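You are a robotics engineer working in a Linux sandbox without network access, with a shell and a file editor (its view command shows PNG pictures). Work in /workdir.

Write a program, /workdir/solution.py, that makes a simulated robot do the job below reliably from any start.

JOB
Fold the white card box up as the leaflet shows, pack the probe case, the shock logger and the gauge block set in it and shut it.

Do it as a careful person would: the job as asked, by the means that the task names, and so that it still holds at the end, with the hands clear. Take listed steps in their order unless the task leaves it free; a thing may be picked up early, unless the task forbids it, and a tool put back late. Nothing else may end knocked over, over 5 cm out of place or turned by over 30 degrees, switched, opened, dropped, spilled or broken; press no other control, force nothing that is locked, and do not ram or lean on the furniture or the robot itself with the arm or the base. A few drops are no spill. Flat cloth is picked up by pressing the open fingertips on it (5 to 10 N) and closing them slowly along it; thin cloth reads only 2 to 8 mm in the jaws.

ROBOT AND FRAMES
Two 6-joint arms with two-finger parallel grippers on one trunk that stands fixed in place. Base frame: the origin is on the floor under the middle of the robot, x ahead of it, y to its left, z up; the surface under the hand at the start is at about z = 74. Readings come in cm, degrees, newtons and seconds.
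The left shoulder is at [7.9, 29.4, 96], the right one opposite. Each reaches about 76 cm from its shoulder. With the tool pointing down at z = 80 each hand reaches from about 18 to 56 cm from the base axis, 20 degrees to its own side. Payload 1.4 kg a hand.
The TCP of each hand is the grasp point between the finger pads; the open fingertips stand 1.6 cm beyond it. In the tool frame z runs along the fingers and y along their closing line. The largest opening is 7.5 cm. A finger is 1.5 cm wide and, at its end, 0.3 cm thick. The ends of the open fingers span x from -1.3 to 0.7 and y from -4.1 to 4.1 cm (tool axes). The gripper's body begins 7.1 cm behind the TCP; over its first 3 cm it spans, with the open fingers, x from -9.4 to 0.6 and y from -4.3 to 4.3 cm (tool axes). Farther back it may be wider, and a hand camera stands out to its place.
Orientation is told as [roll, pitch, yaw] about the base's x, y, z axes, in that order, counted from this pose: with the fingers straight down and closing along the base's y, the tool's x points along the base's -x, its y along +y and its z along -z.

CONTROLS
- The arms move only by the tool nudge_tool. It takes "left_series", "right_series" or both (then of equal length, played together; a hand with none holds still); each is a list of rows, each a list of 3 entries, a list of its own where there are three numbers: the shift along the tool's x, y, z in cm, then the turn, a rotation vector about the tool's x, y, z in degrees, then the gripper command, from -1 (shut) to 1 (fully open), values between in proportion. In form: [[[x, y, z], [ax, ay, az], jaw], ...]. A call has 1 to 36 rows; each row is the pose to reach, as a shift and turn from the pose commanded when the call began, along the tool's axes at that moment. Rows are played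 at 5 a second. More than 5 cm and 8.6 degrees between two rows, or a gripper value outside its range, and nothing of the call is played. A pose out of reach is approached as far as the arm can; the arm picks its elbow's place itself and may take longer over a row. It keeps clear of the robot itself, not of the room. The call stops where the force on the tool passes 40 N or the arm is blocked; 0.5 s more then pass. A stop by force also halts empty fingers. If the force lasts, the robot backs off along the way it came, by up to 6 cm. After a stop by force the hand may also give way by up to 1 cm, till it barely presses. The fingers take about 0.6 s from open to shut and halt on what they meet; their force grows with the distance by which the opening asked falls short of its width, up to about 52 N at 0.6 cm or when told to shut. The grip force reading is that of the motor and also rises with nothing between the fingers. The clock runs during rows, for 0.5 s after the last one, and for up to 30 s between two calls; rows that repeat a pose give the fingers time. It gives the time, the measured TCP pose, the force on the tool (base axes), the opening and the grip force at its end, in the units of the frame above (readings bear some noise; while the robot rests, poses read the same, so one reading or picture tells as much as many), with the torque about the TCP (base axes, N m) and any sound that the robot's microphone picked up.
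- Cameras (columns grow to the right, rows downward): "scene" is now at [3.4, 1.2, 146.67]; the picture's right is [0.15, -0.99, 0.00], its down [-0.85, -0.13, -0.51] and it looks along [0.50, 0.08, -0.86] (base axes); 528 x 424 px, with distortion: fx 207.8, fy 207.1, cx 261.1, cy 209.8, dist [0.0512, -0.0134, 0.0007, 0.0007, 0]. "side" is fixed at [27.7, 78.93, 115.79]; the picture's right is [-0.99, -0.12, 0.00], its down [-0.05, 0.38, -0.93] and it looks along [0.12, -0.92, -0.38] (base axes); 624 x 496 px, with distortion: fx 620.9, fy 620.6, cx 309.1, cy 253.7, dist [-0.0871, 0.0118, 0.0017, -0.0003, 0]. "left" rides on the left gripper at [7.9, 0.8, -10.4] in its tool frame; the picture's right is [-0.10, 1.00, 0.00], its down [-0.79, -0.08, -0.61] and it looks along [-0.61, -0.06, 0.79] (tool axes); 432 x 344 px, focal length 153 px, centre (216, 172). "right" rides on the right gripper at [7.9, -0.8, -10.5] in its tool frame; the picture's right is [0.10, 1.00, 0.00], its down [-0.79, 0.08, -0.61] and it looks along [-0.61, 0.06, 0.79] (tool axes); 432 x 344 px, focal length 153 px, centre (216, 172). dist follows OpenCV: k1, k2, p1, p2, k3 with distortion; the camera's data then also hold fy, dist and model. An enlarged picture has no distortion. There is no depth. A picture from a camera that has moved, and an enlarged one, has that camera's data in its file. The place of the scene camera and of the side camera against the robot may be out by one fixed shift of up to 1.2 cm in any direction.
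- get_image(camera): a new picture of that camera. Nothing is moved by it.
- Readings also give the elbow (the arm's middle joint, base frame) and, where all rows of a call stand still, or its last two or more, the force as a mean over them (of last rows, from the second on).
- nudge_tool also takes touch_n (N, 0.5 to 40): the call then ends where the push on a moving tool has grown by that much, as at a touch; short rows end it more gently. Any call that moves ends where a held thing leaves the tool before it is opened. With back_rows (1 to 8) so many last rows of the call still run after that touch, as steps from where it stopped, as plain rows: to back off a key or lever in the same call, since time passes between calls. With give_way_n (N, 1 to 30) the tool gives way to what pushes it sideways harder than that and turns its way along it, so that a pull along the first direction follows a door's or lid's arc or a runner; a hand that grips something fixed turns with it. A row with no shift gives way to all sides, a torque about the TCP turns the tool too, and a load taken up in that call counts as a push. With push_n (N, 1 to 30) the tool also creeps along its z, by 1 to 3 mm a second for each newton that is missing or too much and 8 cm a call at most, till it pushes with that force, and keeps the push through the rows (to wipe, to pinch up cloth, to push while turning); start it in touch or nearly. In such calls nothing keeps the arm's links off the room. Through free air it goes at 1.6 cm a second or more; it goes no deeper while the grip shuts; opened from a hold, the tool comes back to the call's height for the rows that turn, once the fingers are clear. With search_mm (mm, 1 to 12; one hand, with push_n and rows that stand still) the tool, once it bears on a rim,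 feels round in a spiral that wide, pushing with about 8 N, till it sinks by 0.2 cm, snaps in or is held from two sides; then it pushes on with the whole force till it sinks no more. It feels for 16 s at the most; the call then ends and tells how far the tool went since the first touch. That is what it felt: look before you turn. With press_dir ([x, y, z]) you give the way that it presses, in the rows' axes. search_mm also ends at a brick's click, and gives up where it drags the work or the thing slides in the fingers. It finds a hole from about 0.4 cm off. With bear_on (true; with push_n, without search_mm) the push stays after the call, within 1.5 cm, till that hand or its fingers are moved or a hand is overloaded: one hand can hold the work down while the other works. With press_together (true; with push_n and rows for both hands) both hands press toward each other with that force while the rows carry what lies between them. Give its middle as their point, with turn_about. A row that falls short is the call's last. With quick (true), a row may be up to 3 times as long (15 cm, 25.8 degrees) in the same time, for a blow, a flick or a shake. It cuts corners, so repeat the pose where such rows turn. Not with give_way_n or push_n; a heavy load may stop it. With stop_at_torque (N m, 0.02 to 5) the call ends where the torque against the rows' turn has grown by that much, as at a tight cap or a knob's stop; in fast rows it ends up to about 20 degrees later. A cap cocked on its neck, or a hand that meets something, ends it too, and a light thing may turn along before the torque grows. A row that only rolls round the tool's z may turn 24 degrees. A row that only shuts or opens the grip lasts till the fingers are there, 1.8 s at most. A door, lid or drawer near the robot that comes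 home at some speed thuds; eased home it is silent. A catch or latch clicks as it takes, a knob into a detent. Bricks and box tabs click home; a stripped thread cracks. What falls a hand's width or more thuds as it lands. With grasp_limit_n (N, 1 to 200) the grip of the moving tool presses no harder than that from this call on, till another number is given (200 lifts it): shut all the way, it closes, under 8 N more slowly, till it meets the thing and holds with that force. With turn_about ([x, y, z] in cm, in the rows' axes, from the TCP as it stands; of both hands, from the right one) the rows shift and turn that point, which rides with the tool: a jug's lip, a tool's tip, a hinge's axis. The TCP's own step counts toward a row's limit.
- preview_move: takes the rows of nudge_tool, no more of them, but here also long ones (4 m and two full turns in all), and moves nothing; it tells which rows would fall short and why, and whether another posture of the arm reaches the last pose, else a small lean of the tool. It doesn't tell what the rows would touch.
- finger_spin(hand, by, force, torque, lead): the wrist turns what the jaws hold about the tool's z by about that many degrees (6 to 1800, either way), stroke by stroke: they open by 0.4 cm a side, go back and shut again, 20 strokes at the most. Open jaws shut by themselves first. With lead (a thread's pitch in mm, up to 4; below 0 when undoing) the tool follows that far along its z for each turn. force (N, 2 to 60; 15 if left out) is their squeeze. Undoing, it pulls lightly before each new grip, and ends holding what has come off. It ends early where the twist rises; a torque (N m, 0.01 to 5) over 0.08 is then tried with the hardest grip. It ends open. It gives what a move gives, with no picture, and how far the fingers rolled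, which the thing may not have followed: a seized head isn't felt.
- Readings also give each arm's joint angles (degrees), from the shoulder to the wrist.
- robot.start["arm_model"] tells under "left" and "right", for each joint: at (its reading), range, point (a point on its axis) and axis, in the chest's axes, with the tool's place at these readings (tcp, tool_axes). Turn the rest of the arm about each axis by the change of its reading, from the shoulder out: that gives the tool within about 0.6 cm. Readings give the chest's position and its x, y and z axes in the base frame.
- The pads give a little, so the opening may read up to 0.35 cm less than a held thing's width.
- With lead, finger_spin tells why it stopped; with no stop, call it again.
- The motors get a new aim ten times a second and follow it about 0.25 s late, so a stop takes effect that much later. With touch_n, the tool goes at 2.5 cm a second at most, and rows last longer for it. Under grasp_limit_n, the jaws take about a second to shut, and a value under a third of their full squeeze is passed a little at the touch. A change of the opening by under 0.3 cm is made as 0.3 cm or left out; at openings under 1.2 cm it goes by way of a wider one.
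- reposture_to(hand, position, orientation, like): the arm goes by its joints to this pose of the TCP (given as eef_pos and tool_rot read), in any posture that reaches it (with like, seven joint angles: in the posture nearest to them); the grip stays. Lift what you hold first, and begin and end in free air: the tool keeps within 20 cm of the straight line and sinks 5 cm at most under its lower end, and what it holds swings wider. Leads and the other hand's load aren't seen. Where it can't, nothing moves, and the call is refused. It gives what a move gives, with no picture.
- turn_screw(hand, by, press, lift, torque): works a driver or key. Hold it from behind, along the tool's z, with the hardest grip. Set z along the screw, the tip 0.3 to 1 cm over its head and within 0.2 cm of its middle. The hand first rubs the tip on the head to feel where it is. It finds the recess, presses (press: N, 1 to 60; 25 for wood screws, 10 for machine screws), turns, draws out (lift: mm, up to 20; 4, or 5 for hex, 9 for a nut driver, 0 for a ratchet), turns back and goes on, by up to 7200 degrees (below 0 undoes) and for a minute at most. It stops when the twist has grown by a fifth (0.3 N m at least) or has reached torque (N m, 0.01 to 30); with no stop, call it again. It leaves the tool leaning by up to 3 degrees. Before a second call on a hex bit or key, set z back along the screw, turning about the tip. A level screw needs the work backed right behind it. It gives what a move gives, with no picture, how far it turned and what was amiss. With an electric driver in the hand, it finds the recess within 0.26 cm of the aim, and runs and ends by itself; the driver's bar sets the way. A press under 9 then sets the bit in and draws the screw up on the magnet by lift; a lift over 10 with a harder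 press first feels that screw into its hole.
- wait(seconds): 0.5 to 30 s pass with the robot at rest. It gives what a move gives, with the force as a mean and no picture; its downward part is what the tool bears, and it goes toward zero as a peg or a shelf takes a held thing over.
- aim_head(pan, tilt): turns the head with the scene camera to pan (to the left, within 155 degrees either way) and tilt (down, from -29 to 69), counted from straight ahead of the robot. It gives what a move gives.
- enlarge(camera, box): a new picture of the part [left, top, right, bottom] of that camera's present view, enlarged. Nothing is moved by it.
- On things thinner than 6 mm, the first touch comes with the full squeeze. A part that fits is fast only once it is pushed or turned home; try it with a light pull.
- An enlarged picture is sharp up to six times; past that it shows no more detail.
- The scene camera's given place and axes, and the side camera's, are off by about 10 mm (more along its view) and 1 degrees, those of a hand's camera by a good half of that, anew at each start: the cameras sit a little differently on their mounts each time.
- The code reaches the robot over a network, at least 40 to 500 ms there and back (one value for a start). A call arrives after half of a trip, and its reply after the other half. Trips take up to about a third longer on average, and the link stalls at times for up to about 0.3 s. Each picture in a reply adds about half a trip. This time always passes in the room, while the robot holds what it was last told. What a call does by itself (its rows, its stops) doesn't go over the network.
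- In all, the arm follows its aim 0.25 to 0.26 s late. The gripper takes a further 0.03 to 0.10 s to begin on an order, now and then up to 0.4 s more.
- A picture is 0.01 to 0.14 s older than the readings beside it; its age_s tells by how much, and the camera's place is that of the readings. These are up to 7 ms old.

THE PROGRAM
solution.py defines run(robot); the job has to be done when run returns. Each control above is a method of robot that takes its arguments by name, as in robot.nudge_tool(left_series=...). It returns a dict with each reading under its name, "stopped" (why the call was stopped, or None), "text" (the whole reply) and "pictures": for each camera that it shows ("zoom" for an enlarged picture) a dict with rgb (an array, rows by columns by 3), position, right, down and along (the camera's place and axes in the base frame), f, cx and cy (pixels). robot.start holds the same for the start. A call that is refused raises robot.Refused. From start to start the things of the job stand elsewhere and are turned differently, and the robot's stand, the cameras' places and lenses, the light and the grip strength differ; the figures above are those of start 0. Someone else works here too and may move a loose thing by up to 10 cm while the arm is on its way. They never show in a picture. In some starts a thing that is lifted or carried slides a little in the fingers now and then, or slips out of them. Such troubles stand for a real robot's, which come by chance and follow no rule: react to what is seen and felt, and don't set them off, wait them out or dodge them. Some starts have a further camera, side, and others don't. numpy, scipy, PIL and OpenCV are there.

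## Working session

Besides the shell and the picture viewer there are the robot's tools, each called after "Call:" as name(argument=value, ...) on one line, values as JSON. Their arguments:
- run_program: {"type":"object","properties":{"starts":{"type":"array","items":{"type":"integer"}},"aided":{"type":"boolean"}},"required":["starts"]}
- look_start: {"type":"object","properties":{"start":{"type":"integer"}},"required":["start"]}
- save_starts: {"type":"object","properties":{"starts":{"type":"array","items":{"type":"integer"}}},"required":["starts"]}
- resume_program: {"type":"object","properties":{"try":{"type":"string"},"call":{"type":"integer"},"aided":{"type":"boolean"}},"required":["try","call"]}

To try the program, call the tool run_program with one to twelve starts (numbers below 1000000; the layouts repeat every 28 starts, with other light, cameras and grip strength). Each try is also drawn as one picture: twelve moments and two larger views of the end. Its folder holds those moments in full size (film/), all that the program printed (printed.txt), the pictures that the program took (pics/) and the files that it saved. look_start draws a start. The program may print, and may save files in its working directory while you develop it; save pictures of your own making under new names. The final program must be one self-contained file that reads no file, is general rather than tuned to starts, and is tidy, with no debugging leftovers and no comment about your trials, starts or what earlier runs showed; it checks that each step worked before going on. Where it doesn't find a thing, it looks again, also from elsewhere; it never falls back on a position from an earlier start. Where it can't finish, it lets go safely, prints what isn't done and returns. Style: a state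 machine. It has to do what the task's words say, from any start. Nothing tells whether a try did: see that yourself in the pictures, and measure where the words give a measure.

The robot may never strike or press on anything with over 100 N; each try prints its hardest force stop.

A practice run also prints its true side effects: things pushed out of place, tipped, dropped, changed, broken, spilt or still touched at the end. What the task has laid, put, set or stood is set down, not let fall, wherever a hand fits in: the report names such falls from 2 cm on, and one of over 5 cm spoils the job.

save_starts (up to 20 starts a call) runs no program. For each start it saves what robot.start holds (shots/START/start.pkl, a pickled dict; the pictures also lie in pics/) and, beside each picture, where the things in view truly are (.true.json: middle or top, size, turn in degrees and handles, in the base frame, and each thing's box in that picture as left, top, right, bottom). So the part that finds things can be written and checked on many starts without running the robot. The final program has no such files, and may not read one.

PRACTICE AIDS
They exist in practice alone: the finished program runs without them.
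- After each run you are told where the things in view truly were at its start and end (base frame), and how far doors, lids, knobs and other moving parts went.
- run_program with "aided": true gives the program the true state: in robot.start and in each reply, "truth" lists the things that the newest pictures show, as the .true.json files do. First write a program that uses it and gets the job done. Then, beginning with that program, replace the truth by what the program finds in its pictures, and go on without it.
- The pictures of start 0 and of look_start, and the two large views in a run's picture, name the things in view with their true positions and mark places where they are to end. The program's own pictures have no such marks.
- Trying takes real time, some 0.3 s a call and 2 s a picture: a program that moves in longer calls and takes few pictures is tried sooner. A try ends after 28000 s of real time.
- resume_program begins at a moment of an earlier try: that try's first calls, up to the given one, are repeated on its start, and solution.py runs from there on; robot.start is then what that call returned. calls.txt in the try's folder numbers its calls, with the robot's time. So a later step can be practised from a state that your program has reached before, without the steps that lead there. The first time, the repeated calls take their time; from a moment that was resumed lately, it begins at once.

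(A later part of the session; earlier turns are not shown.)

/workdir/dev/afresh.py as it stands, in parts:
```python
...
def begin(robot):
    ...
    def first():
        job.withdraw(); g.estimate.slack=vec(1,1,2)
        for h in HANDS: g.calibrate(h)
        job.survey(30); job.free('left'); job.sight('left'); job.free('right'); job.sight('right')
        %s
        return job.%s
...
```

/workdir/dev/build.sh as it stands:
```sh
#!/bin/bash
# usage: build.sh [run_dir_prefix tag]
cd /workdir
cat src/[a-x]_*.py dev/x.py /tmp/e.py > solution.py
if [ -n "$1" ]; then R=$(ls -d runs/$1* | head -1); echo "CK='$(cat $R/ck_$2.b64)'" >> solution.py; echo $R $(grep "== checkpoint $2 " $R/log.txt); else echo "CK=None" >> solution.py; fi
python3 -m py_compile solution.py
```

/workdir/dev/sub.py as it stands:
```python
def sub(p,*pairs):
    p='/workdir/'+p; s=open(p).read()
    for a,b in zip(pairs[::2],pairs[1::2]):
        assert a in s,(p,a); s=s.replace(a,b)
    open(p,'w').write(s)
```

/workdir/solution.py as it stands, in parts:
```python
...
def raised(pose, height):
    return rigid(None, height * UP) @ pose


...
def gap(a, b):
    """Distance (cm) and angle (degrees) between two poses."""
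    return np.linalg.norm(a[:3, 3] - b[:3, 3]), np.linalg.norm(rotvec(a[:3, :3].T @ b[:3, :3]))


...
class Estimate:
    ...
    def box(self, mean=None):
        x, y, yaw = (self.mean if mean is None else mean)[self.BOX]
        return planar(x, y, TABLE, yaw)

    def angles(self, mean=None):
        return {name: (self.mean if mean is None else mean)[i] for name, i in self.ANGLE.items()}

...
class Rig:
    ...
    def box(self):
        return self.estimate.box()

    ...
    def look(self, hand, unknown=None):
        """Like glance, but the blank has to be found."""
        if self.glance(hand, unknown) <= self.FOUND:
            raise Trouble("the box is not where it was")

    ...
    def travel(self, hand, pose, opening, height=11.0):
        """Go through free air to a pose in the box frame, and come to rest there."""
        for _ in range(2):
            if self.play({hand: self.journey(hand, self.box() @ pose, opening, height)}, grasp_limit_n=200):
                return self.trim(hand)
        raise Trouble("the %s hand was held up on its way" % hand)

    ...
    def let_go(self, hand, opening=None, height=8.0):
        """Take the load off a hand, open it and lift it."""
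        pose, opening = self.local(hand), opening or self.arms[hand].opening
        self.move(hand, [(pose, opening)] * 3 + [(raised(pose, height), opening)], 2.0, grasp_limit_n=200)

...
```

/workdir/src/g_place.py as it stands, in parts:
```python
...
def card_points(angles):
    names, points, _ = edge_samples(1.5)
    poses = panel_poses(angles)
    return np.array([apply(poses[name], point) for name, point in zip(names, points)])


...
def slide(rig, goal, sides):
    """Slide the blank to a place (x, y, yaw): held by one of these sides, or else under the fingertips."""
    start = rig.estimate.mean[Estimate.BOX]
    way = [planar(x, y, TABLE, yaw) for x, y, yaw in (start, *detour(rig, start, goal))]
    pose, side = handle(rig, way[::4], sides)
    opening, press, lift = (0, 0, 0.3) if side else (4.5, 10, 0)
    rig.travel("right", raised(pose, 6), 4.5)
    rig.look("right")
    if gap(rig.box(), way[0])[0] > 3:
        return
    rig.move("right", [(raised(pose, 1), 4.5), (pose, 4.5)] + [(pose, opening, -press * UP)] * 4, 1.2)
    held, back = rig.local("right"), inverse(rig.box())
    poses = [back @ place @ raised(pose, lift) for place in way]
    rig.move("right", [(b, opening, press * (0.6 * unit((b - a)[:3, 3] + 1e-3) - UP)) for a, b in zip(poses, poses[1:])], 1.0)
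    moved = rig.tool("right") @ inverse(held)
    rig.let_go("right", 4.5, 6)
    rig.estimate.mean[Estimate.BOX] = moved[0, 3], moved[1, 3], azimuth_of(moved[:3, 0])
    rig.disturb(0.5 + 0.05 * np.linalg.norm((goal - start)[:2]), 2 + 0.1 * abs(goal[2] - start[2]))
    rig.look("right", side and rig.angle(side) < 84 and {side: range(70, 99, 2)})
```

```bash
cd /workdir; cat src/e_fold.py; sed -n 1,62p src/d_rig.py
```

```text
# ---------------------------------------------------------------- flaps that lie flat

class Straddle:
    """The right hand across a crease: one fingertip pins the card, the other works on the flap."""

    # Place along the crease, width of the flap, side of the camera, pitch, room inside the crease.
    FLAPS = {"side": (-2.5, 4.9, (-1, 0, 0), 0, 5.2), "wing": (-22, 4.07, (-1, 0, 0), 0, 5.2),
             "top": (1.5, 5.23, (0, 1, 0), 10, 3.8), "flap": (3, 4.05, (0, 1, 0), 0, 5.2)}
    PRESS = 18.0

    def __init__(self, rig, name):
        self.rig, self.name, self.arm = rig, name, rig.arms["right"]
        along, self.width, across, self.pitch, self.room = self.FLAPS[name.rstrip("+-")]
        self.out, self.across = vec(*PANELS[name][2], 0), vec(*across)
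        self.origin = crease(name)[0] * (1, 1, 0) + along * np.abs(self.across)
        self.outer = np.sign(np.cross(-UP, self.across) @ self.out)

    def pose(self, inset, height, roll, opening):
        tip = self.origin - inset * self.out + (height + 0.2 * sind(max(roll, 0)) + 0.55 * sind(self.pitch)) * UP
        down = sind(roll) * self.out - cosd(roll) * UP
        return aim(tip, cosd(self.pitch) * down - sind(self.pitch) * self.across, self.across,
                   vec(0, -self.outer * opening / 2, 1.6))

    def extremes(self):
        return [("right", self.pose(OPEN - self.width - 0.7, CARD, -2.3, OPEN), OPEN),
                ("right", self.pose(3.0, CARD, 34, 5.0), 5.0)]

    def pinned(self, inset, roll, opening, jaw, share=0.0):
        """A stop that presses the inner tip down; `share` of the load goes to the outer one."""
        point = vec(0, self.outer * opening * (share - 0.5), 1.6)
        return self.pose(inset, CARD, roll, opening), jaw, -self.PRESS * UP, point

    def inset(self):
        tip = vec(0, -self.outer * self.arm.opening / 2, 1.6)
        return (self.origin - apply(self.rig.local("right"), tip)) @ self.out

    def angle(self):
        """How steeply the flap stands, from its crease to its edge."""
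        poses = panel_poses(self.rig.estimate.angles())
        last = "inner" if self.name == "top" else self.name
        edge = apply(inverse(poses[PANELS[self.name][0]]) @ poses[last],
                     self.origin + self.width * self.out + CARD / 2 * UP) - self.origin
        return max(np.degrees(np.arctan2(edge[2] - CARD / 2, edge @ self.out)), 0.0)

    def hover(self, least=0):
        """Look at the flap; if it was worked on, it may stand at any angle from `least` on.

        A steep flap shows its angle from above, the low top crease only to a slanting look."""
        inset, roll, most = (8.0, 35, 45) if self.name == "top" else (self.room, 0, 115)
        self.rig.travel("right", self.pose(inset, 7.5, roll, OPEN), OPEN, 7.5)
        self.rig.look("right", self.rig.doubts(self.name) and {self.name: np.arange(least, most, 3.0)})

    def stroke(self, least):
        """Straddle the flap, squeeze it down to the opening `least` and roll about the inner tip, once."""
        rig, angle = self.rig, self.angle()
        flat = angle < 4
        reach = self.width * cosd(angle)
        inset = min(4.4, self.room, OPEN - reach - (0.7 if flat else 1.1))
        start = -2.3 if angle < 20 else 0.0
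        end, squeeze = (25.0, 18.0) if flat else (38.0, 11.0)
        above = self.pose(inset, 0.8 + self.width * sind(angle), start, OPEN)
        rig.move("right", [(self.pose(inset, 7.5, start, OPEN), OPEN), (above, OPEN)], 2.0)
        rig.trim("right")
        rig.look("right")
        rig.doubt(self.name)
        down = self.pinned(inset, start, OPEN, OPEN, 0.25 * flat)
        rig.move("right", [(self.pose(inset, CARD, start, OPEN), OPEN), down], 0.8)
        inset = self.inset()
        span = inset + reach
        first = least and least + 0.7
        stops = [(down[0], first, *down[2:]), self.pinned(inset, start, first or span, first, 0.25 * flat)]
        for roll in np.linspace(start, end, int((end - start) / 7.5) + 2)[1:]:
            jaw = np.interp(roll, (start, end), (first, least))
            stops.append(self.pinned(inset, roll, jaw or span - 1.5 * (roll / 38) ** 2, jaw))
        whole = rig.move("right", stops + stops[-1:], 3.0, grasp_limit_n=squeeze)
        if whole and not least and angle > 18 and self.arm.opening > 1:
            inset = self.inset()
            rig.move("right", [self.pinned(inset, end, opening, 0) for opening in (3.5, 2.5) + (1.5,) * 5],
                     3.0, grasp_limit_n=30)
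        inset, opening = self.inset(), self.arm.opening
        rig.move("right", [(self.pose(inset, 0.6, end, opening), opening)] * 2
                 + [(self.pose(inset, 0.9, end, OPEN), OPEN)] * 3
                 + [(self.pose(inset + 1.5, 5.0, end * 0.7, OPEN), OPEN)], 3.0)
        rig.disturb(0.7, 2.0)

    def fold(self, goal, least=0.0):
        """Stroke after stroke, until the flap stays at an angle."""
        self.hover()
        for _ in range(10):
            if self.angle() >= goal:
                return
            first = self.angle()
            self.stroke(least)
            self.hover(max(0, first - 9))
        raise Trouble("the %s does not rise" % self.name)

    def overbend(self, crush, dwell):
        """Push a steep flap over and hold it hard there, so that it springs back to upright only."""
        rig, radius, first = self.rig, self.width - 1.0, self.angle()

        def pushing(angle, force=0.0, slant=0.0, off=0.0):
            roll = np.interp(angle, (80, 125), (0, 6))
            reach, height = (radius * vec(cosd(angle), sind(angle)) + (off + CARD / 2) * vec(sind(angle), -cosd(angle))
                             - OPEN * vec(cosd(roll), sind(roll)))
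            return (self.pose(-reach, height + CARD / 2 - 0.2 * sind(roll), roll, OPEN), OPEN,
                    -force * (cosd(slant) * UP + sind(slant) * self.out), vec(0, self.outer * OPEN / 2, 1.6))

        start = pushing(first, off=1.2)[0]
        rig.travel("right", raised(start, 2), OPEN, 7.5)
        rig.look("right")
        rig.doubt(self.name)
        for ear in riders(self.name)[1:]:
            rig.estimate.expect(ear, -20, 9)
        rig.move("right", [(start, OPEN)] + [pushing(angle, 3 * (angle - first) / (135 - first), 180 - angle)
                                             for angle in np.linspace(first, 135, 6)], 0.7)
        for stop in crush:
            rig.move("right", [pushing(*stop)] * 2, 0.6)
        DBG("crushed")
        rig.wait(dwell)
        rig.move("right", [pushing(angle) for angle in (135, 120, 100, 80)] + [(raised(pushing(70)[0], 4), OPEN)], 1.0)
        rig.disturb(0.3, 1.0)
        self.hover(57)


# ---------------------------------------------------------------- holding the work

def on_card(x, azimuth, lean):
    return leaning(vec(x, 0, CARD), azimuth, lean, azimuth)


def hold(rig, hand, pose, force):
    """Press both fingertips on the card."""
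    rig.travel(hand, raised(pose, 7), 6.0)
    rig.look(hand)
    rig.travel(hand, raised(pose, 1.5), 6.0, 0)
    rig.look(hand)
    rig.move(hand, [(pose, 6.0), (pose, 6.0, -force * UP)], 0.8)
    if apply(rig.local(hand), TIP)[2] > 1.6:
        raise Trouble("the %s hand did not get down on the card" % hand)


def across_front(spot, lean, pitch, point=TIP, along=2.5):
    """Tool pose that closes across the front wall, with `point` at a spot (x, z) of its section."""
    turn = rot((0, 1, 0), lean) @ rot((-1, 0, 0), pitch)
    return aim(vec(spot[0], along, spot[1]), turn @ -UP, turn @ vec(0, 1, 0), point)


def on_front(height):
    return across_front((7.8, height), 0, 25, along=0)


def holds_wall(rig):
    """Whether the left fingers are as far apart as the doubled wall is thick."""
    return 0.5 < rig.arms["left"].opening < 1.3


def grip_front(rig):
    """Take the finished front wall between the left fingers."""
    rig.travel("left", on_front(7), 4.5)
    rig.look("left")
    rig.move("left", [(on_front(2), 4.5)] * 2 + [(on_front(2), 0)] * 3 + [(on_front(2), 0, -6 * UP)], 1.5)
    rig.disturb(0.4, 2)
    if not holds_wall(rig):
        raise Trouble("the front wall is not in the grip")


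# ---------------------------------------------------------------- ears

# For each ear: its angle, the camera's azimuth and the tool's lean (slopes in x and y).
EAR_ATTITUDES = {
    "front ear+": ((0, -2, 0.58, 0.22), (35, -35, 0.6, 0.0), (85, 5, 0.95, 0.05), (115, 20, 0.8, 0.0),
                   (155, 25, 0.45, -0.15)),
    "front ear-": ((0, 8, 0.85, 0.0), (40, 45, 0.8, 0.35), (90, 0, 0.95, 0.1), (115, -20, 0.85, 0.2),
                   (155, -25, 0.55, 0.35)),
    "back ear+": ((0, 15, -0.05, 0.25), (45, 45, -0.2, 0.2), (90, 88, -0.3, 0.0), (120, 80, -0.3, -0.12),
                  (155, 70, -0.25, -0.15)),
    "back ear-": ((-25, 175, -0.25, 0.0), (0, 170, -0.3, -0.15), (45, 135, -0.4, 0.05), (90, 90, -0.3, 0.2),
                  (120, 60, -0.2, 0.25), (155, 30, -0.1, 0.28)),
}


def blade_contact(turn, direction, dip):
    """The point of the shut fingers, from their tip, that leads in a direction, up to a height above it."""
    t = np.linspace(0, 4, 17)
    edges = [np.c_[x, s * y, -t] for x, y in ((0.6 + 0 * t, 0.27 + 0.155 * t), (-0.55 - 0.93 * t, 0.3 + 0 * t))
             for s in (1, -1)]
    points = np.vstack(edges) @ turn.T
    points = points[points[:, 2] <= dip]
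    lead = points @ direction
    weights = np.exp((lead - lead.max()) / 0.15)
    middle = weights @ points / weights.sum()
    return middle + direction * (lead.max() - middle @ direction)


def at_ear(rig, name, angle, clearance=0.0):
    """Pose of the shut fingers low against the outer face of an ear that stands at an angle."""
    end, side = np.sign(PANELS[name][1][0]), 1 if name.endswith("+") else -1
    ear = panel_poses({**rig.estimate.angles(), name: angle})[name]
    rows = np.array(EAR_ATTITUDES[name], float)
    camera, *lean = (np.interp(angle, rows[:, 0], column) for column in rows.T[1:])
    attitude = aim(np.zeros(3), -vec(*lean, 1), heading(camera))
    spot = apply(ear, vec(end * (EAR_X + 4.5), side * (FLOOR_Y + 1.15), -clearance))
    return rigid(None, spot - blade_contact(attitude[:3, :3], ear[:3, 2], 1.2) * (1, 1, 0)) @ attitude


def fold_ear(rig, hand, name, final):
    """Sweep an ear of a standing side inward, and let it set well past square."""
    def pose(angle, clearance=0.0):
        return at_ear(rig, name, angle, clearance)

    unknown = {name: range(-39, 112, 3)}
    if name.startswith("front"):
        unknown[PANELS[name][0]] = range(70, 95, 6)
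    rig.travel(hand, raised(pose(rig.angle(name), 1.2), 6), 0, 8)
    rig.look(hand, rig.doubts(name) and unknown)
    rig.doubt(name)
    first = rig.angle(name)
    sweep = [(pose(angle), 0) for angle in np.arange(final, first, -12)[::-1]]
    rig.move(hand, [(raised(pose(first, 1.2), 4), 0), (pose(first, 1.2), 0)] + sweep + [(pose(final, -0.4), 0)], 1.2)
    DBG(name)
    rig.wait(12)
    rig.move(hand, [(pose(angle), 0) for angle in (125, 105, 90, 78)] + [(raised(pose(75), 7), 0)], 1.5)
    rig.disturb(0.3, 1)
    rig.look(hand, unknown)


# ---------------------------------------------------------------- the front wall

FRONT = ("front", "top", "inner")
# Shapes in which these may come to rest after the lift, and after the roll.
LIFTED = ((50, 41, 4), (20, 26, 3), (1, 14, 2), (25, 58, 3), (5, 48, 2), (7, 80, 0))
ROLLED = ((50, 57, 34), (58, 54, 3), (50, 53, 65), (84, 62, 75), (90, 72, 105))
# Angles of the front wall, its top and the inner wall, and the push on that.
LIFT = ((25, 8, 45, 2), (45, 10, 48, 2), (65, 12, 50, 2), (85, 14, 52, 2.5), (94, 20, 58, 3.5), (94, 28, 64, 4))
# The same angles, the push's lever, the tool's lean, the play behind the front wall, the push and the backing force.
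ROLL = ((75, 35, 12, 3.0, 45, 1, 0, 0), (90, 42, 14, 3.0, 45, 1, 2, 0), (91, 58, 26, 3.2, 43, 0.6, 3, 0),
        (91, 68, 32, 3.5, 39, 0.2, 4, 1), (90, 75, 40, 3.7, 33, 0, 4, 2), (90, 80, 50, 3.7, 27, 0, 4, 4),
        (90, 83, 62, 3.7, 20, 0, 4, 5), (90, 85, 75, 3.7, 11, 0, 4, 6))


def on_inner(rig, front, top, inner, radius, off=0.0):
    """Place (x, z) on the inner wall's outer face, and the way that a push there goes."""
    pose = panel_poses({**rig.estimate.angles(), "front": front, "top": top, "inner": inner})["inner"]
    return apply(pose, vec(INNER_X + radius, 0, -off))[[0, 2]], pose[:3, 2]


def watch_front(rig, shapes):
    """Find out in which of these shapes (angles of front wall, top and inner wall) the front has come to rest."""
    rig.travel("left", across_front((16, 10.5), 30, 20), OPEN, 0)
    rig.tell("left", FRONT, shapes)


def lift_front(rig):
    """Push the front wall up by its raised inner wall, and bend that level."""
    def stop(spot, push=np.zeros(3)):
        return across_front(spot, 45, 20), 0, push

    rig.travel("left", stop((20.5, 8))[0], 0)
    rig.look("left")
    rig.doubt(*FRONT)
    rig.move("left", [stop((20, 3.5))])
    rig.trim("left")
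    rig.move("left", [stop((19, 0.9)), stop((16.8, 0.9), vec(-1, 0, 0.7)), stop((15.4, 2.6), vec(-1.5, 0, 1))], 0.8)
    for *angles, force in LIFT:
        spot, way = on_inner(rig, *angles, 3.2, 0.25)
        rig.move("left", [stop(spot, force * way)], 0.8)
    DBG("lifted")
    rig.wait(2)
    rig.move("left", [stop((6.5, 8)), stop((10, 9.5))], 1.5)
    rig.disturb(0.2, 0.7)
    watch_front(rig, LIFTED)


def carry_front(rig):
    """Pinch an inner wall that stands too steeply to be pushed, and carry the front wall up by it."""
    def pinching(front, slope, clear=0.0):
        spot = on_inner(rig, front, slope - front, 0, 3.0 + clear, -CARD / 2)[0]
        return across_front(spot, 90 - slope, 20)

    front, slope = rig.angle("front"), sum(map(rig.angle, FRONT))
    rig.travel("left", pinching(front, slope, 4), 3.5, 10)
    rig.doubt(*FRONT)
    rig.move("left", [(pinching(front, slope), 3.5)] * 2 + [(pinching(front, slope), 0)] * 3, 1.0, grasp_limit_n=30)
    rig.move("left", [(pinching(*angles), 0, 3 * vec(-sind(angles[0]), 0, cosd(angles[0])))
                      for angles in np.linspace((front, slope), (75, 95), 6)[1:]], 0.8)
    DBG("carried")
    rig.wait(2)
    rig.move("left", [(pinching(55, 85), 0), (pinching(42, 75), 0)] + [(pinching(42, 75), 4)] * 3
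             + [(pinching(42, 75, 4), 4)], 1.0)
    rig.disturb(0.3, 1)


def roll_front(rig):
    """Roll the inner wall over the ears with one fingertip, backed by the other, and squeeze the two flat."""
    def rolling(front, top, inner, lever, lean, off, press, backing):
        spot, way = on_inner(rig, front, top, inner, lever)
        outward = vec(sind(front), -cosd(front))
        depth = (vec(FLOOR_X, CARD / 2) - spot) @ outward + CARD / 2 + off
        opening = max(depth / (vec(cosd(lean), -sind(lean)) @ outward), 0.8)
        tip = vec(0, -opening / 2, 1.6)
        return across_front(spot, lean, 20, tip), opening, press * way - vec(backing, 0, 0), tip

    def low(lean, opening, down):
        return across_front((7.8 - 0.15 * opening, 1.6), lean, 20), opening, vec(-3, 0, -down)

    spot = on_inner(rig, *map(rig.angle, FRONT), 2.6)[0]
    start = across_front(spot, 45, 20, vec(0, -2, 1.6))
    rig.travel("left", rigid(None, (3, 0, 2)) @ start, 4.0, 0)
    rig.doubt(*FRONT)
    rig.move("left", [(rigid(None, (2, 0, 0)) @ start, 4.0), (start, 4.0)], 0.8)
    for step in ROLL:
        rig.move("left", [rolling(*step)] * 2, 0.6)
        DBG("roll %d" % (step[1] + step[2]))
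    for down in (2, 7, 7):
        rig.move("left", [low(3, 2.7, down)] * 4 + [low(0, 1.3, 0)] * 4 + [low(0, 0, 0)] * 5, 0.8)
        DBG("squeezed")
        if rig.arms["left"].opening > 1.25:
            rig.move("left", [low(lean, 0, 0) for lean in (-5, 10, -5, 10, 0) for _ in range(3)], 0.8)
            DBG("rocked hard")
        if rig.arms["left"].opening < 1.25:
            break
    return holds_wall(rig)


def seat_tabs(rig):
    """From the squeeze: keep the inner wall against the ears with one pad, and draw it down until its tabs click."""
    held, shut = rig.local("left"), rig.arms["left"].opening
    loose = rigid(None, (0.5, 0, 0)) @ held
    for outward in (5, 8, 3):
        rig.move("left", [(held, 0, vec(outward, 0, 0))] * 3 + [(loose, shut + 1, vec(outward, 0, 0))] * 4, 0.8)
        DBG("loose")
        rig.move("left", [(loose, shut + 1, vec(outward, 0, -down)) for down in (4, 8, 12) for _ in range(3)], 0.8)
        DBG("drawn")
        if rig.clicks >= 2:
            return True
        rig.move("left", [(loose, shut + 1)] * 2 + [(held, 0)] * 5, 0.8)
    return False


def regrip_front(rig):
    """Squeeze a doubled wall that has stayed down without its tabs being home. True if it lies flat."""
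    low = across_front((7.8, 1.8), 0, 20)
    rig.travel("left", raised(low, 5.5), 4, 8)
    rig.look("left")
    rig.doubt(*FRONT)
    rig.move("left", [(low, 4)] * 2 + [(low, 0)] * 5, 1.5)
    return holds_wall(rig)


def press_top(rig):
    """Press the top of the doubled wall down with both fingertips, to bring its tabs home."""
    top = leaning(vec(7.6, 0, 5.4), 0, 5, 0)
    rig.travel("left", raised(top, 2), 3.0, 8)
    rig.look("left")
    rig.move("left", [(top, 3.0, -force * UP) for force in (0, 4, 8, 12, 16, 20) for _ in range(3)], 0.6)
    DBG("pressed")
    rig.let_go("left")


# ---------------------------------------------------------------- the robot

HANDS = ("left", "right")
OTHER = {"left": "right", "right": "left"}
PARKED = {"left": (22, 46, 100), "right": (18, -54, 100)}
GIVE = vec(0.75, 0.75, 0.72, 4.0, 4.0, 4.0)  # degrees that each soft joint yields to 1 N m


class Arm:
    """What is known of one arm: its kinematics, its last command and its camera's mount."""

    def __init__(self, name, start):
        self.name = name
        chest = rigid(np.array(start["chest axes"]).T, start["chest position"])
        self.chain = Chain(start["arm_model"][name], chest)
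        self.note(start)
        self.mount, self.mount_shift = inverse(self.pose) @ camera_pose(start["pictures"][name]), np.zeros(3)
        self.calibrated = False
        self.command, self.asked, self.load = self.pose, self.opening, np.zeros(3)
        self.seen_at = self.q

    def note(self, reply):
        self.pose = from_reading(reply[self.name + "_eef_pos"], reply[self.name + "_tool_rot"])
        rough = np.array(reply[self.name + "_joint angles"])[Chain.JOINTS]
        self.q = self.chain.solve(self.pose, rough, limited=False)[0]
        self.opening = reply[self.name + "_gripper_width"]
        self.grip = reply[self.name + "_finger_force"]
        self.force = np.array(reply.get(self.name + "_mean force", reply[self.name + "_wrist_force"]))

    def gave_up(self):
        """Whether a hand that should press hard does not: the robot drops its commands after an overload."""
        return self.load @ self.load > 100 and -self.force @ self.load < 0.25 * self.load @ self.load


class Rig:
    """Moves the hands in the box's frame and keeps the estimate up to date from their cameras."""

    FOUND = 0.4  # least merit of a picture that counts

    def __init__(self, robot):
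        self.robot = robot
        self.arms = {hand: Arm(hand, robot.start) for hand in HANDS}
        self.estimate = Estimate()
        self.plan = None
        self.clicks = 0
        self.pans = itertools.cycle((-5, -12, 2))

    def call(self, control, **arguments):
        try:
            reply = getattr(self.robot, control)(**arguments)
        except self.robot.Refused as refusal:
            raise Trouble("the robot refused: %s" % refusal) from refusal
        if "left_eef_pos" in reply:
            for arm in self.arms.values():
                arm.note(reply)
        self.clicks += sum(sounds.count("click") for sounds in re.findall(r"heard:(.*)", reply["text"]))
        return reply

    def wait(self, seconds):
        self.call("wait", seconds=seconds)
```

```bash
cd /workdir; cat dev/x.py; cat /tmp/e.py; cat dev/head.txt; cat src/b_blank.py | head -90; ls runs | tail -8
```

```text
# ---- experiment helpers
import pickle, base64, zlib
np.set_printoptions(precision=2,suppress=True,linewidth=200)
LOG=open('log.txt','w')
def say(*a): print(*a,file=LOG); LOG.flush()
SHORT={'right side':'side+','left side':'side-','right front ear':'front ear+','left front ear':'front ear-','right back ear':'back ear+','left back ear':'back ear-','front wall':'front','wall top':'top','inner wall':'inner','back wall':'back','lid':'lid','lid flap':'flap','right lid wing':'wing+','left lid wing':'wing-'}
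ABB={'side+':'s+','side-':'s-','front ear+':'fe+','front ear-':'fe-','back ear+':'be+','back ear-':'be-','front':'F','top':'T','inner':'I','back':'B','lid':'L','flap':'fl','wing+':'w+','wing-':'w-'}
class Spy:
    def __init__(s,robot): s.rb=robot; s.start=robot.start; s.Refused=robot.Refused; s.T={}; s.t=0; s.n=0; s.fresh=set(); s.see(robot.start); s.pics={}
    def see(s,r):
        if r.get('truth'): s.fresh=set()
        for t in r.get('truth') or []:
            n=t['name'].replace('white card box ',''); s.T[SHORT.get(n,n)]=t; s.fresh.add(SHORT.get(n,n))
        s.t=r.get('t',s.t)
    def __getattr__(s,n):
        def f(**k):
            r=getattr(s.rb,n)(**k); s.n+=1; s.see(r); s.pics.update(r.get('pictures') or {})
            m=[l for l in r.get('text','').split('\n') if not l.startswith(('t:','left_','right_','chest','head pan','taken','stops so far','left joints allow','right joints allow','truth')) and 'times; it has' not in l and 'as much as was asked' not in l and l.strip()]
            if m and (n!='preview_move' or 'hand would' in m[0] or s.n<0): say('   >> #%d'%s.n,' / '.join(m)[:200])
            return r
        return f
def ang(g,names=None):
    T=g.robot.T; A=g.estimate.angles(); x,y,yaw=g.estimate.mean[:3]
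    if 'white card box' not in T: return 'box %.1f %.1f y%d | '%(x,y,yaw)+' '.join('%s=%d'%(ABB[n],round(A[n])) for n in (names or HINGES) if abs(A[n])>1.5)
    b=T['white card box']
    return 'box %.1f %.1f y%d t%d (%+.1f %+.1f %+d)| '%(*b['centre'][:2],b['yaw']%360-90,b['tilt'],x-b['centre'][0],y-b['centre'][1],round(wrap(yaw-b['yaw']+90)))+' '.join('%s=%d%s%s'%(ABB[n],round(T[n]['now']),'' if n in g.robot.fresh else '?','(%d)'%round(A[n]) if abs(A[n]-T[n]['now'])>3 else '') for n in (names or HINGES) if n in T and (abs(T[n]['now'])>2.5 or abs(A[n])>3))

import copy,time,traceback
CHEAT=False; STOP=None; PICS=True; JOB=[None]; DUMP=open('looks.pkl','wb'); T0=time.time()
def tbox(g):
    b=g.robot.T.get('white card box')
    return planar(*b['centre'][:2],74,b['yaw']-90) if b else g.box()
def hand(g,h):
    a=g.arms[h]; L=inverse(tbox(g))@g.tool(h); return '%s %s %s w%.1f g%.0f F%s'%(h[0],*(np.round(apply(L,vec(0,k*a.opening/2,1.6)),1) for k in (1,-1)),a.opening,a.grip,np.round(a.force@g.box()[:3,:3]).astype(int))
def armstate(g): return {h:{k:copy.deepcopy(v) for k,v in a.__dict__.items() if k!='chain'} for h,a in g.arms.items()}
_picture=Rig.picture
def picture(g,h):
    v=_picture(g,h); E=g.estimate
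    pickle.dump(dict(n=g.robot.n,hand=h,arms=armstate(g),mean=E.mean.copy(),cov=E.cov.copy(),slack=E.slack.copy(),doubtful=set(E.doubtful),unknown=getattr(g,'unk','goods'),T=dict(g.robot.T),fresh=set(g.robot.fresh),
        by=[f.name for f in traceback.extract_stack()[-7:-1] if f.name not in ('glance','look','_look')]),DUMP); DUMP.flush()
    return v
Rig.picture=picture
_glance=Rig.glance
def glance(g,h,unknown=None):
    g.unk=unknown; n=g.robot.n; r=_glance(g,h,unknown); g.unk='goods'; say('%d #%d look %s m%.2f'%(g.robot.t,g.robot.n,h[0],r)+' twice'*(g.robot.n>n+1),ang(g))
    return cheat(g,r)
_tell=Rig.tell
def tell(g,h,names,shapes):
    g.unk=(names,shapes); r=_tell(g,h,names,shapes); g.unk='goods'; say('   told',ang(g)); return cheat(g,r)
Rig.tell=tell
def cheat(g,r):
    if CHEAT:
        for n in HINGES:
            if n in g.robot.fresh and abs(g.angle(n)-g.robot.T[n]['now'])>2: g.estimate.expect(n,g.robot.T[n]['now'],1.0)
    return r
Rig.glance=glance
_sight_goods=sight_goods
def sight_goods(view,camera,name):
    r=_sight_goods(view,camera,name); t=JOB[0].rig.robot.T.get(name)
    if t: say('   goods',name,t['centre'],t['yaw'],t['tilt'],'err',None if r is None else (np.round(r[:2]-t['centre'][:2],1),round((r[2]-t['yaw']+90)%180-90)))
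    return r
class Stop(Exception): pass
def save(job,tag):
    g=job.rig; P=copy.copy(g.plan)
    if P is not None:
        P.view=copy.copy(P.view); P.view.rgb=P.view.rgb.astype(np.uint8); P.view.light=P.view.tone=P.rgb=P.wood=P.pale=None; P.view=P.view.__dict__; P.maps={k:m.astype(np.float16) for k,m in P.maps.items()}; P=P.__dict__
    d=dict(arms=armstate(g),E=g.estimate.__dict__,start=g.robot.start0,n=g.robot.n,T=g.robot.T,plan=P,clicks=g.clicks,job={k:v for k,v in job.__dict__.items() if k!='rig'},state=tag)
    open('ck_%s.b64'%tag,'wb').write(base64.b64encode(zlib.compress(pickle.dumps(d)))); say('== checkpoint',tag,'call',g.robot.n,'t',int(g.robot.t),'real',int(time.time()-T0))
def DBG(text,picture=True):
    job=JOB[0]; g=job.rig
    if not picture and hasattr(Job,text):
        if text not in job.__dict__.setdefault('seen_states',[]): job.seen_states.append(text); save(job,text)
        else: say('== again',text)
        if text==STOP: raise Stop()
        return
    if picture and PICS:
        g.robot.get_image(camera='scene')
        say('%d #%d %s:'%(g.robot.t,g.robot.n,text),*(hand(g,h) for h in HANDS if apply(g.local(h),TIP)[2]<20),ang(g).split('|')[1])
    else: say('%d #%d %s'%(g.robot.t,g.robot.n,text))
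def begin(robot):
    rb=Spy(robot)
    if not CK:
        rb.start0={k:v for k,v in robot.start.items() if k not in('pictures','truth','text')}; rb.start0['pictures']={h:{k:v for k,v in robot.start['pictures'][h].items() if k!='rgb'} for h in HANDS}; JOB[0]=Job(rb); return JOB[0]
    d=pickle.loads(zlib.decompress(base64.b64decode(CK))); rb.start=rb.start0=d['start']; job=JOB[0]=Job(rb); g=job.rig; rb.n=d['n']; rb.T=d['T']; g.clicks=d['clicks']
    for h,a in g.arms.items(): a.__dict__.update(d['arms'][h])
    g.estimate.__dict__.update(d['E']); job.__dict__.update(d['job']); job.seen_states=[]; job.packed=list(job.packed)
    if d['plan']:
        g.plan=Plan.__new__(Plan); g.plan.__dict__.update(d['plan']); v=View.__new__(View); v.__dict__.update(g.plan.view); v.rgb=v.rgb.astype(np.float32); g.plan.view=v
    job.find_blank=getattr(job,d['state']); return job
def run(robot):
    job=begin(robot)
    try: job.run()
    except Stop: pass
    except Exception: say(traceback.format_exc()); print(traceback.format_exc()[-400:])
    say('real',int(time.time()-T0),'t',int(job.rig.robot.t))
CHEAT=False; STOP='shut'; PICS=True
"""Fold the white card box, pack the probe case, the shock logger and the gauge block set in it, and shut it.

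The head camera finds the blank and the things round it. The hands' cameras then keep a model of the card
up to date (its place, the angle of each crease, the errors of the arms' joints), and all moves are given
in the box's own frame. The steps are the states of `Job`; each one is checked before the next begins.
"""


# ---------------------------------------------------------------- the card blank
# Box frame: origin under the floor's middle, x toward the front wall, z up.

CARD = 0.3
FLOOR_X, FLOOR_Y = 8.16, 9.15
WALL = 4.9
EAR_X = 7.82
TOP_X, INNER_X, INNER_END = 13.07, 13.76, 18.3
LID_X, FLAP_X, FLAP_END = -13.06, -28.35, -32.4
WING_Y, WING_END = 8.73, 12.8


def rectangle(x0, x1, y0, y1):
    return [(x0, y0), (x1, y0), (x1, y1), (x0, y1)]


def mirrored(half):
    return half + [(x, -y) for x, y in reversed(half)]


def blank_panels():
    """name: (parent, a point on its crease, the way it extends from there, convex outlines)."""
    tab = [(INNER_END - 0.1, 3.3), (18.6, 3.5), (18.6, 6.5), (INNER_END - 0.1, 6.7)]
    panels = {
        "floor": (None, (0, 0), (1, 0), [rectangle(-FLOOR_X, FLOOR_X, -FLOOR_Y, FLOOR_Y)]),
        "front": ("floor", (FLOOR_X, 0), (1, 0), [rectangle(FLOOR_X, TOP_X, -FLOOR_Y, FLOOR_Y)]),
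        "top": ("front", (TOP_X, 0), (1, 0), [rectangle(TOP_X, INNER_X, -8.7, 8.7)]),
        "inner": ("top", (INNER_X, 0), (1, 0),
                  [mirrored([(INNER_X, 8.7), (INNER_END, 8.5)]), tab, [(x, -y) for x, y in tab]]),
        "back": ("floor", (-FLOOR_X, 0), (-1, 0), [rectangle(LID_X, -FLOOR_X, -FLOOR_Y, FLOOR_Y)]),
        "lid": ("back", (LID_X, 0), (-1, 0), [rectangle(FLAP_X, LID_X, -WING_Y, WING_Y)]),
        "flap": ("lid", (FLAP_X, 0), (-1, 0), [mirrored([(FLAP_X, 8.15), (FLAP_END, 7.0)])]),
    }
    rim = FLOOR_Y + WALL
    sided = {
        "side": ("floor", (0, FLOOR_Y), (0, 1), rectangle(-EAR_X, EAR_X, FLOOR_Y, rim)),
        "front ear": ("side", (EAR_X, 0), (1, 0),
                      [(EAR_X, 9.38), (13.7, 9.38), (13.7, 12.72), (11.6, 13.82), (EAR_X, 13.82)]),
        "back ear": ("side", (-EAR_X, 0), (-1, 0),
                     [(-EAR_X, 9.38), (-13.38, 9.38), (-13.38, 12.78), (-11.35, 13.82), (-EAR_X, 13.82)]),
        "wing": ("lid", (0, WING_Y), (0, 1),
                 [(-13.6, WING_Y), (-13.82, 9.54), (-14.35, 10.36), (-15.25, 11.17), (-16.45, 11.99),
                  (-18.0, WING_END), (-26.0, WING_END), (-27.6, WING_Y)]),
    }
    for mark, s in (("+", 1), ("-", -1)):
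        for name, (parent, (px, py), (dx, dy), outline) in sided.items():
            parent += mark if parent == "side" else ""
            panels[name + mark] = (parent, (px, s * py), (dx, s * dy), [[(x, s * y) for x, y in outline]])
    return panels


PANELS = blank_panels()
HINGES = [name for name in PANELS if name != "floor"]
SLOTS = [rectangle(7.22, 7.68, 3.2, 6.8), rectangle(7.22, 7.68, -6.8, -3.2)]


def crease(name):
    """A point on a panel's crease and the axis about which it rises, on the flat blank."""
    _, (px, py), (dx, dy), _ = PANELS[name]
    return vec(px, py, CARD / 2), vec(dy, -dx, 0)


def lineage(name):
    return [] if name == "floor" else [name] + lineage(PANELS[name][0])


def riders(name):
    return [n for n in HINGES if name in lineage(n)]


def panel_poses(angles):
    """Where each panel of the flat blank has gone in the box frame, for these crease angles."""
    poses = {"floor": np.eye(4)}
    for name in HINGES:
        poses[name] = poses[PANELS[name][0]] @ turn_about(*crease(name), angles[name])
    return poses


class Piece:
    """A convex slab of a panel, as half spaces; its cut faces are dark, its creases white."""

    def __init__(self, panel, outline):
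        corners = np.array(outline, float)
        following = np.roll(corners, -1, axis=0)
        if np.sum(corners[:, 0] * following[:, 1] - corners[:, 1] * following[:, 0]) < 0:
            corners = corners[::-1]
            following = np.roll(corners, -1, axis=0)
        self.panel, self.corners, self.following = panel, corners, following
        along = following - corners
098_start133
098_start134
098_start135
100_start131
101_start131
102_start134
103_start134
104_start134
```

```bash
cd /workdir; python3 - <<'E'
exec(open('/workdir/dev/sub.py').read())
sub('src/g_place.py','''    rig.travel("right", raised(pose, 6), 4.5)
    rig.look("right")
    if gap(rig.box(), way[0])[0] > 3:
        return
''','''    top = card_points(rig.estimate.angles())[:, 2].max()
    rig.travel("right", raised(pose, 6), 4.5, max(11, top + 2))
    rig.look("right")
    if gap(rig.box(), way[0])[0] > 3:
        return rig.let_go("right", height=max(0, top - 6))
''','''    rig.let_go("right", 4.5, 6)
    rig.estimate.mean''','''    rig.let_go("right", 4.5, max(6, top))
    rig.estimate.mean''')
E
sed -i "s/job.survey(30); job.free('left'); job.sight('left'); job.free('right'); job.sight('right')/job.survey(30); job.free('left'); job.sight('left')\n        if g.angle('back')<5: job.free('right'); job.sight('right')/" dev/afresh.py
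echo "CHEAT=False; STOP='shut'; PICS=True" > /tmp/e.py
python3 dev/afresh.py 134 pack "setup((42,-10.6,90),sp=89,sm=89,fep=90,fem=90,bep=90,bem=90,F=89.5,T=83,I=96,B=43,L=6,fl=69,wp=96,wm=92); g.clicks=2"; tail -20 solution.py | cut -c1-200
```

```text
CK=None

def save(job,tag): say('==',tag)
S0='eJzNVmtsFFUUbktbsIJQqFKVR5tIWbStFYQ2W8q92pgptBTa2NZi23W7e7czst1ZZmfSB5LWxFLAMSRlCEiM0fAQJalRSWyNZFc0MQhVDMYmaCK1kdhCAj8siaYG79zH7GyhXfjn/bF7Z84595zznfOdO93JB/vmJZC1y3Dos0OqHAwir1GpJ6qGkMCWPtePfKoL
def begin(robot):
    rb=Spy(robot); now=rb.start; rb.start=rb.start0=pickle.loads(zlib.decompress(base64.b64decode(S0))); job=JOB[0]=Job(rb); g=job.rig
    for a in g.arms.values(): a.note(now); a.command,a.asked,a.seen_at=a.pose,a.opening,a.q
    def setup(box,**A):
        g.estimate.mean[:3]=job.last_seen=vec(*box)
        for n in HINGES: g.estimate.expect(n,A.get(ABB[n].replace('+','p').replace('-','m'),0),1.5)
    def first():
        job.withdraw(); g.estimate.slack=vec(1,1,2)
        for h in HANDS: g.calibrate(h)
        job.survey(30); job.free('left'); job.sight('left')
        if g.angle('back')<5: job.free('right'); job.sight('right')
        pass
        return job.pack
    first.__name__='find_blank'; job.find_blank=first
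    setup((42,-10.6,90),sp=89,sm=89,fep=90,fem=90,bep=90,bem=90,F=89.5,T=83,I=96,B=43,L=6,fl=69,wp=96,wm=92); g.clicks=2
    return job
```

Call:
resume_program(try="098_start134", call=468, aided=true)

```text
start 134: the program ran to its end; ended at 1211 s after 89 calls; force stops 0; side effects: none; picture: runs/105_start134/film.png
truly, at the start (base frame, cm): white card box middle [38.8, -15.6, 74.1], turned 148.0 degrees; probe case middle [39.3, 13.1, 75.4], turned 96.0 degrees; white card box inside top [38.7, -15.7, 74.3], turned 148.0 degrees; shock logger middle [47.0, 14.3, 75.4], turned 103.0 degrees; gauge block set middle [31.7, 11.9, 75.3], turned 101.0 degrees; goods tray middle [39.3, 13.1, 74.5], turned 99.0 degrees; white card box right front ear middle [34.7, -0.3, 74.1], turned to -0.0 degrees (shut 90.0, open 0.0); white card box right side middle [29.0, -9.4, 74.1], turned to 0.0 degrees (shut 90.0, open 0.0); white card box right back ear middle [23.4, -18.4, 74.1], turned to 0.0 degrees (shut 90.0, open 0.0); white card box inner wall middle [47.4, -1.9, 74.1], turned to 0.0 degrees (shut 90.0, open 0.0); white card box wall top middle [45.9, -4.2, 74.1], turned to -0.0 degrees (shut 90.0, open 0.0); white card box back wall middle [33.2, -24.6, 74.1], turned to -0.0 degrees (shut 90.0, open 0.0); white card box front wall middle [44.4, -6.6, 74.1], turned to -0.0 degrees (shut 90.0, open 0.0); white card box right lid wing middle [18.6, -27.8, 74.1], turned to 0.0 degrees (shut 90.0, open 0.0); white card box lid middle [27.8, -33.1, 74.1], turned to 0.0 degrees (shut 90.0, open 0.0); white card box left back ear middle [43.0, -30.7, 74.1], turned to 0.0 degrees (shut 90.0, open 0.0)
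truly, at the end (base frame, cm): white card box middle [42.1, -10.6, 74.1], turned 180.0 degrees; probe case middle [47.5, -11.4, 75.3], turned 90.0 degrees; white card box inside top [42.1, -10.8, 74.3], turned 180.0 degrees; shock logger middle [42.6, -10.4, 75.3], turned 92.0 degrees; gauge block set middle [37.1, -10.4, 75.2], turned 90.0 degrees; white card box right side middle [32.9, -10.5, 76.6], turned to 88.6 degrees (shut 90.0, open 0.0); white card box wall top middle [42.2, -2.7, 79.1], turned to 81.0 degrees (shut 90.0, open 0.0); white card box inner wall middle [42.2, -3.1, 76.7], turned to 98.0 degrees (shut 90.0, open 0.0); white card box right back ear middle [35.6, -18.3, 76.7], turned to 90.8 degrees (shut 90.0, open 0.0); white card box front wall middle [42.2, -2.4, 76.6], turned to 89.5 degrees (shut 90.0, open 0.0); white card box back wall middle [42.0, -20.6, 75.8], turned to 42.3 degrees (shut 90.0, open 0.0); white card box left side middle [51.3, -10.7, 76.6], turned to 88.7 degrees (shut 90.0, open 0.0); white card box left back ear middle [48.5, -18.4, 76.7], turned to 90.9 degrees (shut 90.0, open 0.0); white card box right lid wing middle [33.5, -26.2, 84.7], turned to 96.3 degrees (shut 90.0, open 0.0); white card box lid middle [42.0, -27.5, 83.2], turned to 6.0 degrees (shut 90.0, open 0.0); white card box left lid wing middle [50.8, -26.3, 84.7], turned to 88.2 degrees (shut 90.0, open 0.0)
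truly, parts that move: white card box right front ear turns from 90 (shut) to 0 (open) degrees: -0 at the start, -0 to -0 on the way, -0 at the end; white card box right side turns from 90 (shut) to 0 (open) degrees: 0 at the start, 0 to 88.9 on the way, 88.6 at the end; white card box right back ear turns from 90 (shut) to 0 (open) degrees: 0 at the start, 0 to 90.8 on the way, 90.8 at the end; white card box inner wall turns from 90 (shut) to 0 (open) degrees: 0 at the start, 0 to 98 on the way, 98 at the end; white card box wall top turns from 90 (shut) to 0 (open) degrees: -0 at the start, -0 to 81.1 on the way, 81 at the end; white card box back wall turns from 90 (shut) to 0 (open) degrees: -0 at the start, -0 to 42.8 on the way, 42.3 at the end; white card box front wall turns from 90 (shut) to 0 (open) degrees: -0 at the start, -0 to 89.5 on the way, 89.5 at the end; white card box right lid wing turns from 90 (shut) to 0 (open) degrees: 0 at the start, 0 to 96.3 on the way, 96.3 at the end
```

```bash
cd /workdir; cut -c1-230 runs/105_start134/log.txt | sed 's/s+=.*//' 
```

```text
== find_blank
1101 #5 survey [42.4 -9.2 90. ] 0.82
1107 #6 lag [ 0.8 -0.2 -0.1  0.1  0.1  0.2]
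1110 #10 look l m0.90 twice box 42.0 -10.6 y90 t0 (+1.5 +0.4 +0)| F=90 T=81 I=98 B=43 L=6? fl=69? 
1111 #11 lag [ 0.2 -0.8  0.8 -0.5 -0.   0.3]
1112 #13 look l m0.89 box 42.0 -10.6 y90 t0 (+1.6 +0.4 +1)| F=90 T=81 I=98 B=43 L=6 fl=69? 
== pack
   goods gauge block set [31.7, 11.9, 75.3] 101.0 0 err (array([-0. ,  1.1]), 0)
   goods shock logger [49.0, 13.9, 75.4] 97.0 0 err (array([0.4, 1.4]), -2)
   goods probe case [44.9, 15.4, 75.4] 97.0 0 err (array([0.1, 1.3]), -1)
   goods gauge block set [31.7, 11.9, 75.3] 101.0 0 err (array([1.1, 0.2]), -6)
   goods shock logger [49.0, 13.9, 75.4] 97.0 0 err (array([1.3, 0.5]), 1)
   goods probe case [44.9, 15.4, 75.4] 97.0 0 err (array([1.2, 0.4]), 0)
1118 #18 lag [-0.2  0.2  0.6 -0.8 -0.   0. ]
1124 #21 drawn aside: l [25.6 -1.4  2.5] [25.6 -1.4  2.5] w0.0 g42 F[ 1 -5  6]  F=90 T=81 I=98 B=43 L=6? fl=69 
1129 #24 lag [-0.1  0.1 -0.5  0.9  0.5  0.2]
   goods gauge block set [31.7, 11.9, 75.3] 101.0 0 err (array([1.1, 0. ]), -8)
   goods shock logger [49.0, 13.9, 75.4] 97.0 0 err (array([1.1, 0.4]), -1)
   goods probe case [42.4, 14.7, 75.4] 96.0 0 err (array([1.3, 0.3]), 0)
1132 #28 lag [ 0.1  0.3 -0.7  0.4  0.2 -0.1]
1144 #34 lag [-0.  -0.6  0.5 -0.4  0.1  0. ]
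1145 #36 look l m0.84 box 42.0 -10.6 y90 t0 (+1.6 +0.4 +0)| F=90 T=81 I=98 B=43 L=6 fl=69? 
1149 #38 put: l [-0.6 -8.6  1.2] [-0.6 -5.3  1.2] w3.4 g34 F[2 2 2]  F=90 T=81 I=98 B=43 L=6 fl=69? 
1153 #41 look l m0.94 box 42.2 -10.6 y90 t0 (+1.6 +0.4 +0)| F=90 T=81 I=98 B=42 L=6 fl=69? 
1153 #42 berth 0.89 0.00
== again pack
   goods gauge block set [31.7, 11.9, 75.3] 101.0 0 err (array([-0. ,  1.1]), 0)
   goods shock logger [49.0, 13.9, 75.4] 97.0 0 err (array([0.4, 1.4]), -2)
   goods probe case [47.5, -11.4, 75.3] 90.0 0 err (array([-2.5, 28.1]), 6)
1157 #44 lag [-0.  -0.7  1.1 -0.3 -0.1  0. ]
   goods gauge block set [31.7, 11.9, 75.3] 101.0 0 err (array([0.9, 0.5]), 5)
   goods shock logger [49.0, 13.9, 75.4] 97.0 0 err (array([1.3, 0.5]), -1)
1160 #49 lag [-0.1  0.9 -0.4  0.   0.3 -0.1]
   goods gauge block set [31.7, 11.9, 75.3] 101.0 0 err (array([1.1, 0.7]), 0)
   goods shock logger [49.0, 13.9, 75.4] 97.0 0 err (array([1.4, 0.5]), -1)
1173 #58 lag [-0.   0.5 -1.1  0.2  0.1 -0. ]
1175 #60 look l m0.83 box 42.2 -10.6 y90 t0 (+1.6 +0.4 +0)| F=90 T=81 I=98 B=42 L=6 fl=69? 
1178 #62 put: l [ 0.3 -3.9  1.4] [0.3 0.3 1.3] w4.2 g36 F[0 0 3]  F=90 T=81 I=98 B=42 L=6 fl=69? 
1182 #65 look l m0.88 box 42.2 -10.6 y90 t0 (+1.6 +0.4 +0)| F=90 T=81 I=98 B=42 L=6 fl=69? 
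1182 #66 berth 0.81 0.00
== again pack
   goods gauge block set [31.5, 11.9, 75.3] 101.0 0 err (array([0.2, 1.1]), 0)
   goods shock logger [42.6, -10.3, 75.3] 92.0 0 err (array([ 6.8, 25.6]), 3)
   goods probe case [47.5, -11.4, 75.3] 90.0 0 err (array([-2.5, 28.1]), 6)
   goods gauge block set [31.5, 11.9, 75.3] 101.0 0 err (array([1.5, 0.3]), 1)
   goods gauge block set [31.5, 11.9, 75.3] 101.0 0 err (array([1.5, 0.3]), -1)
1201 #80 lag [ 0.1 -0.5  0.2 -0.6  0.1  0. ]
1202 #82 look l m0.82 box 42.2 -10.6 y90 t0 (+1.6 +0.4 +0)| F=90 T=81 I=98 B=42 L=6 fl=69? 
1205 #84 put: l [0.3 1.4 1.2] [0.4 5.9 1.2] w4.6 g33 F[1 2 2]  F=90 T=81 I=98 B=42 L=6 fl=69? 
1209 #86 lag [ 0.1  0.  -0.3  0.9 -0.1 -0.3]
1210 #88 look l m0.88 box 42.1 -10.6 y90 t0 (+1.5 +0.5 +0)| F=90 T=81 I=98 B=42 L=6 fl=69? 
1210 #89 berth 0.97 0.00
== shut
real 76 t 1210
```

```bash
cd /workdir; echo "CHEAT=False; STOP='fold_back_ears'; PICS=True" > /tmp/e.py
python3 dev/afresh.py 131 raise_front_wall "setup((36.3,-22.7,83),sp=88,sm=90,fep=90,fem=90,bep=-13,bem=-33,F=10,T=40,I=3); g.doubt(*FRONT)"; sed -n 310,318p runs/098_start131/calls.txt | cut -c1-150
```

```text
310 699.4 s nudge_tool
311 702.0 s wait
312 704.1 s nudge_tool
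313 706.0 s nudge_tool
314 707.2 s wait
315 707.4 s get_image
316 713.8 s nudge_tool
317 715.7 s nudge_tool
318 719.1 s nudge_tool
```

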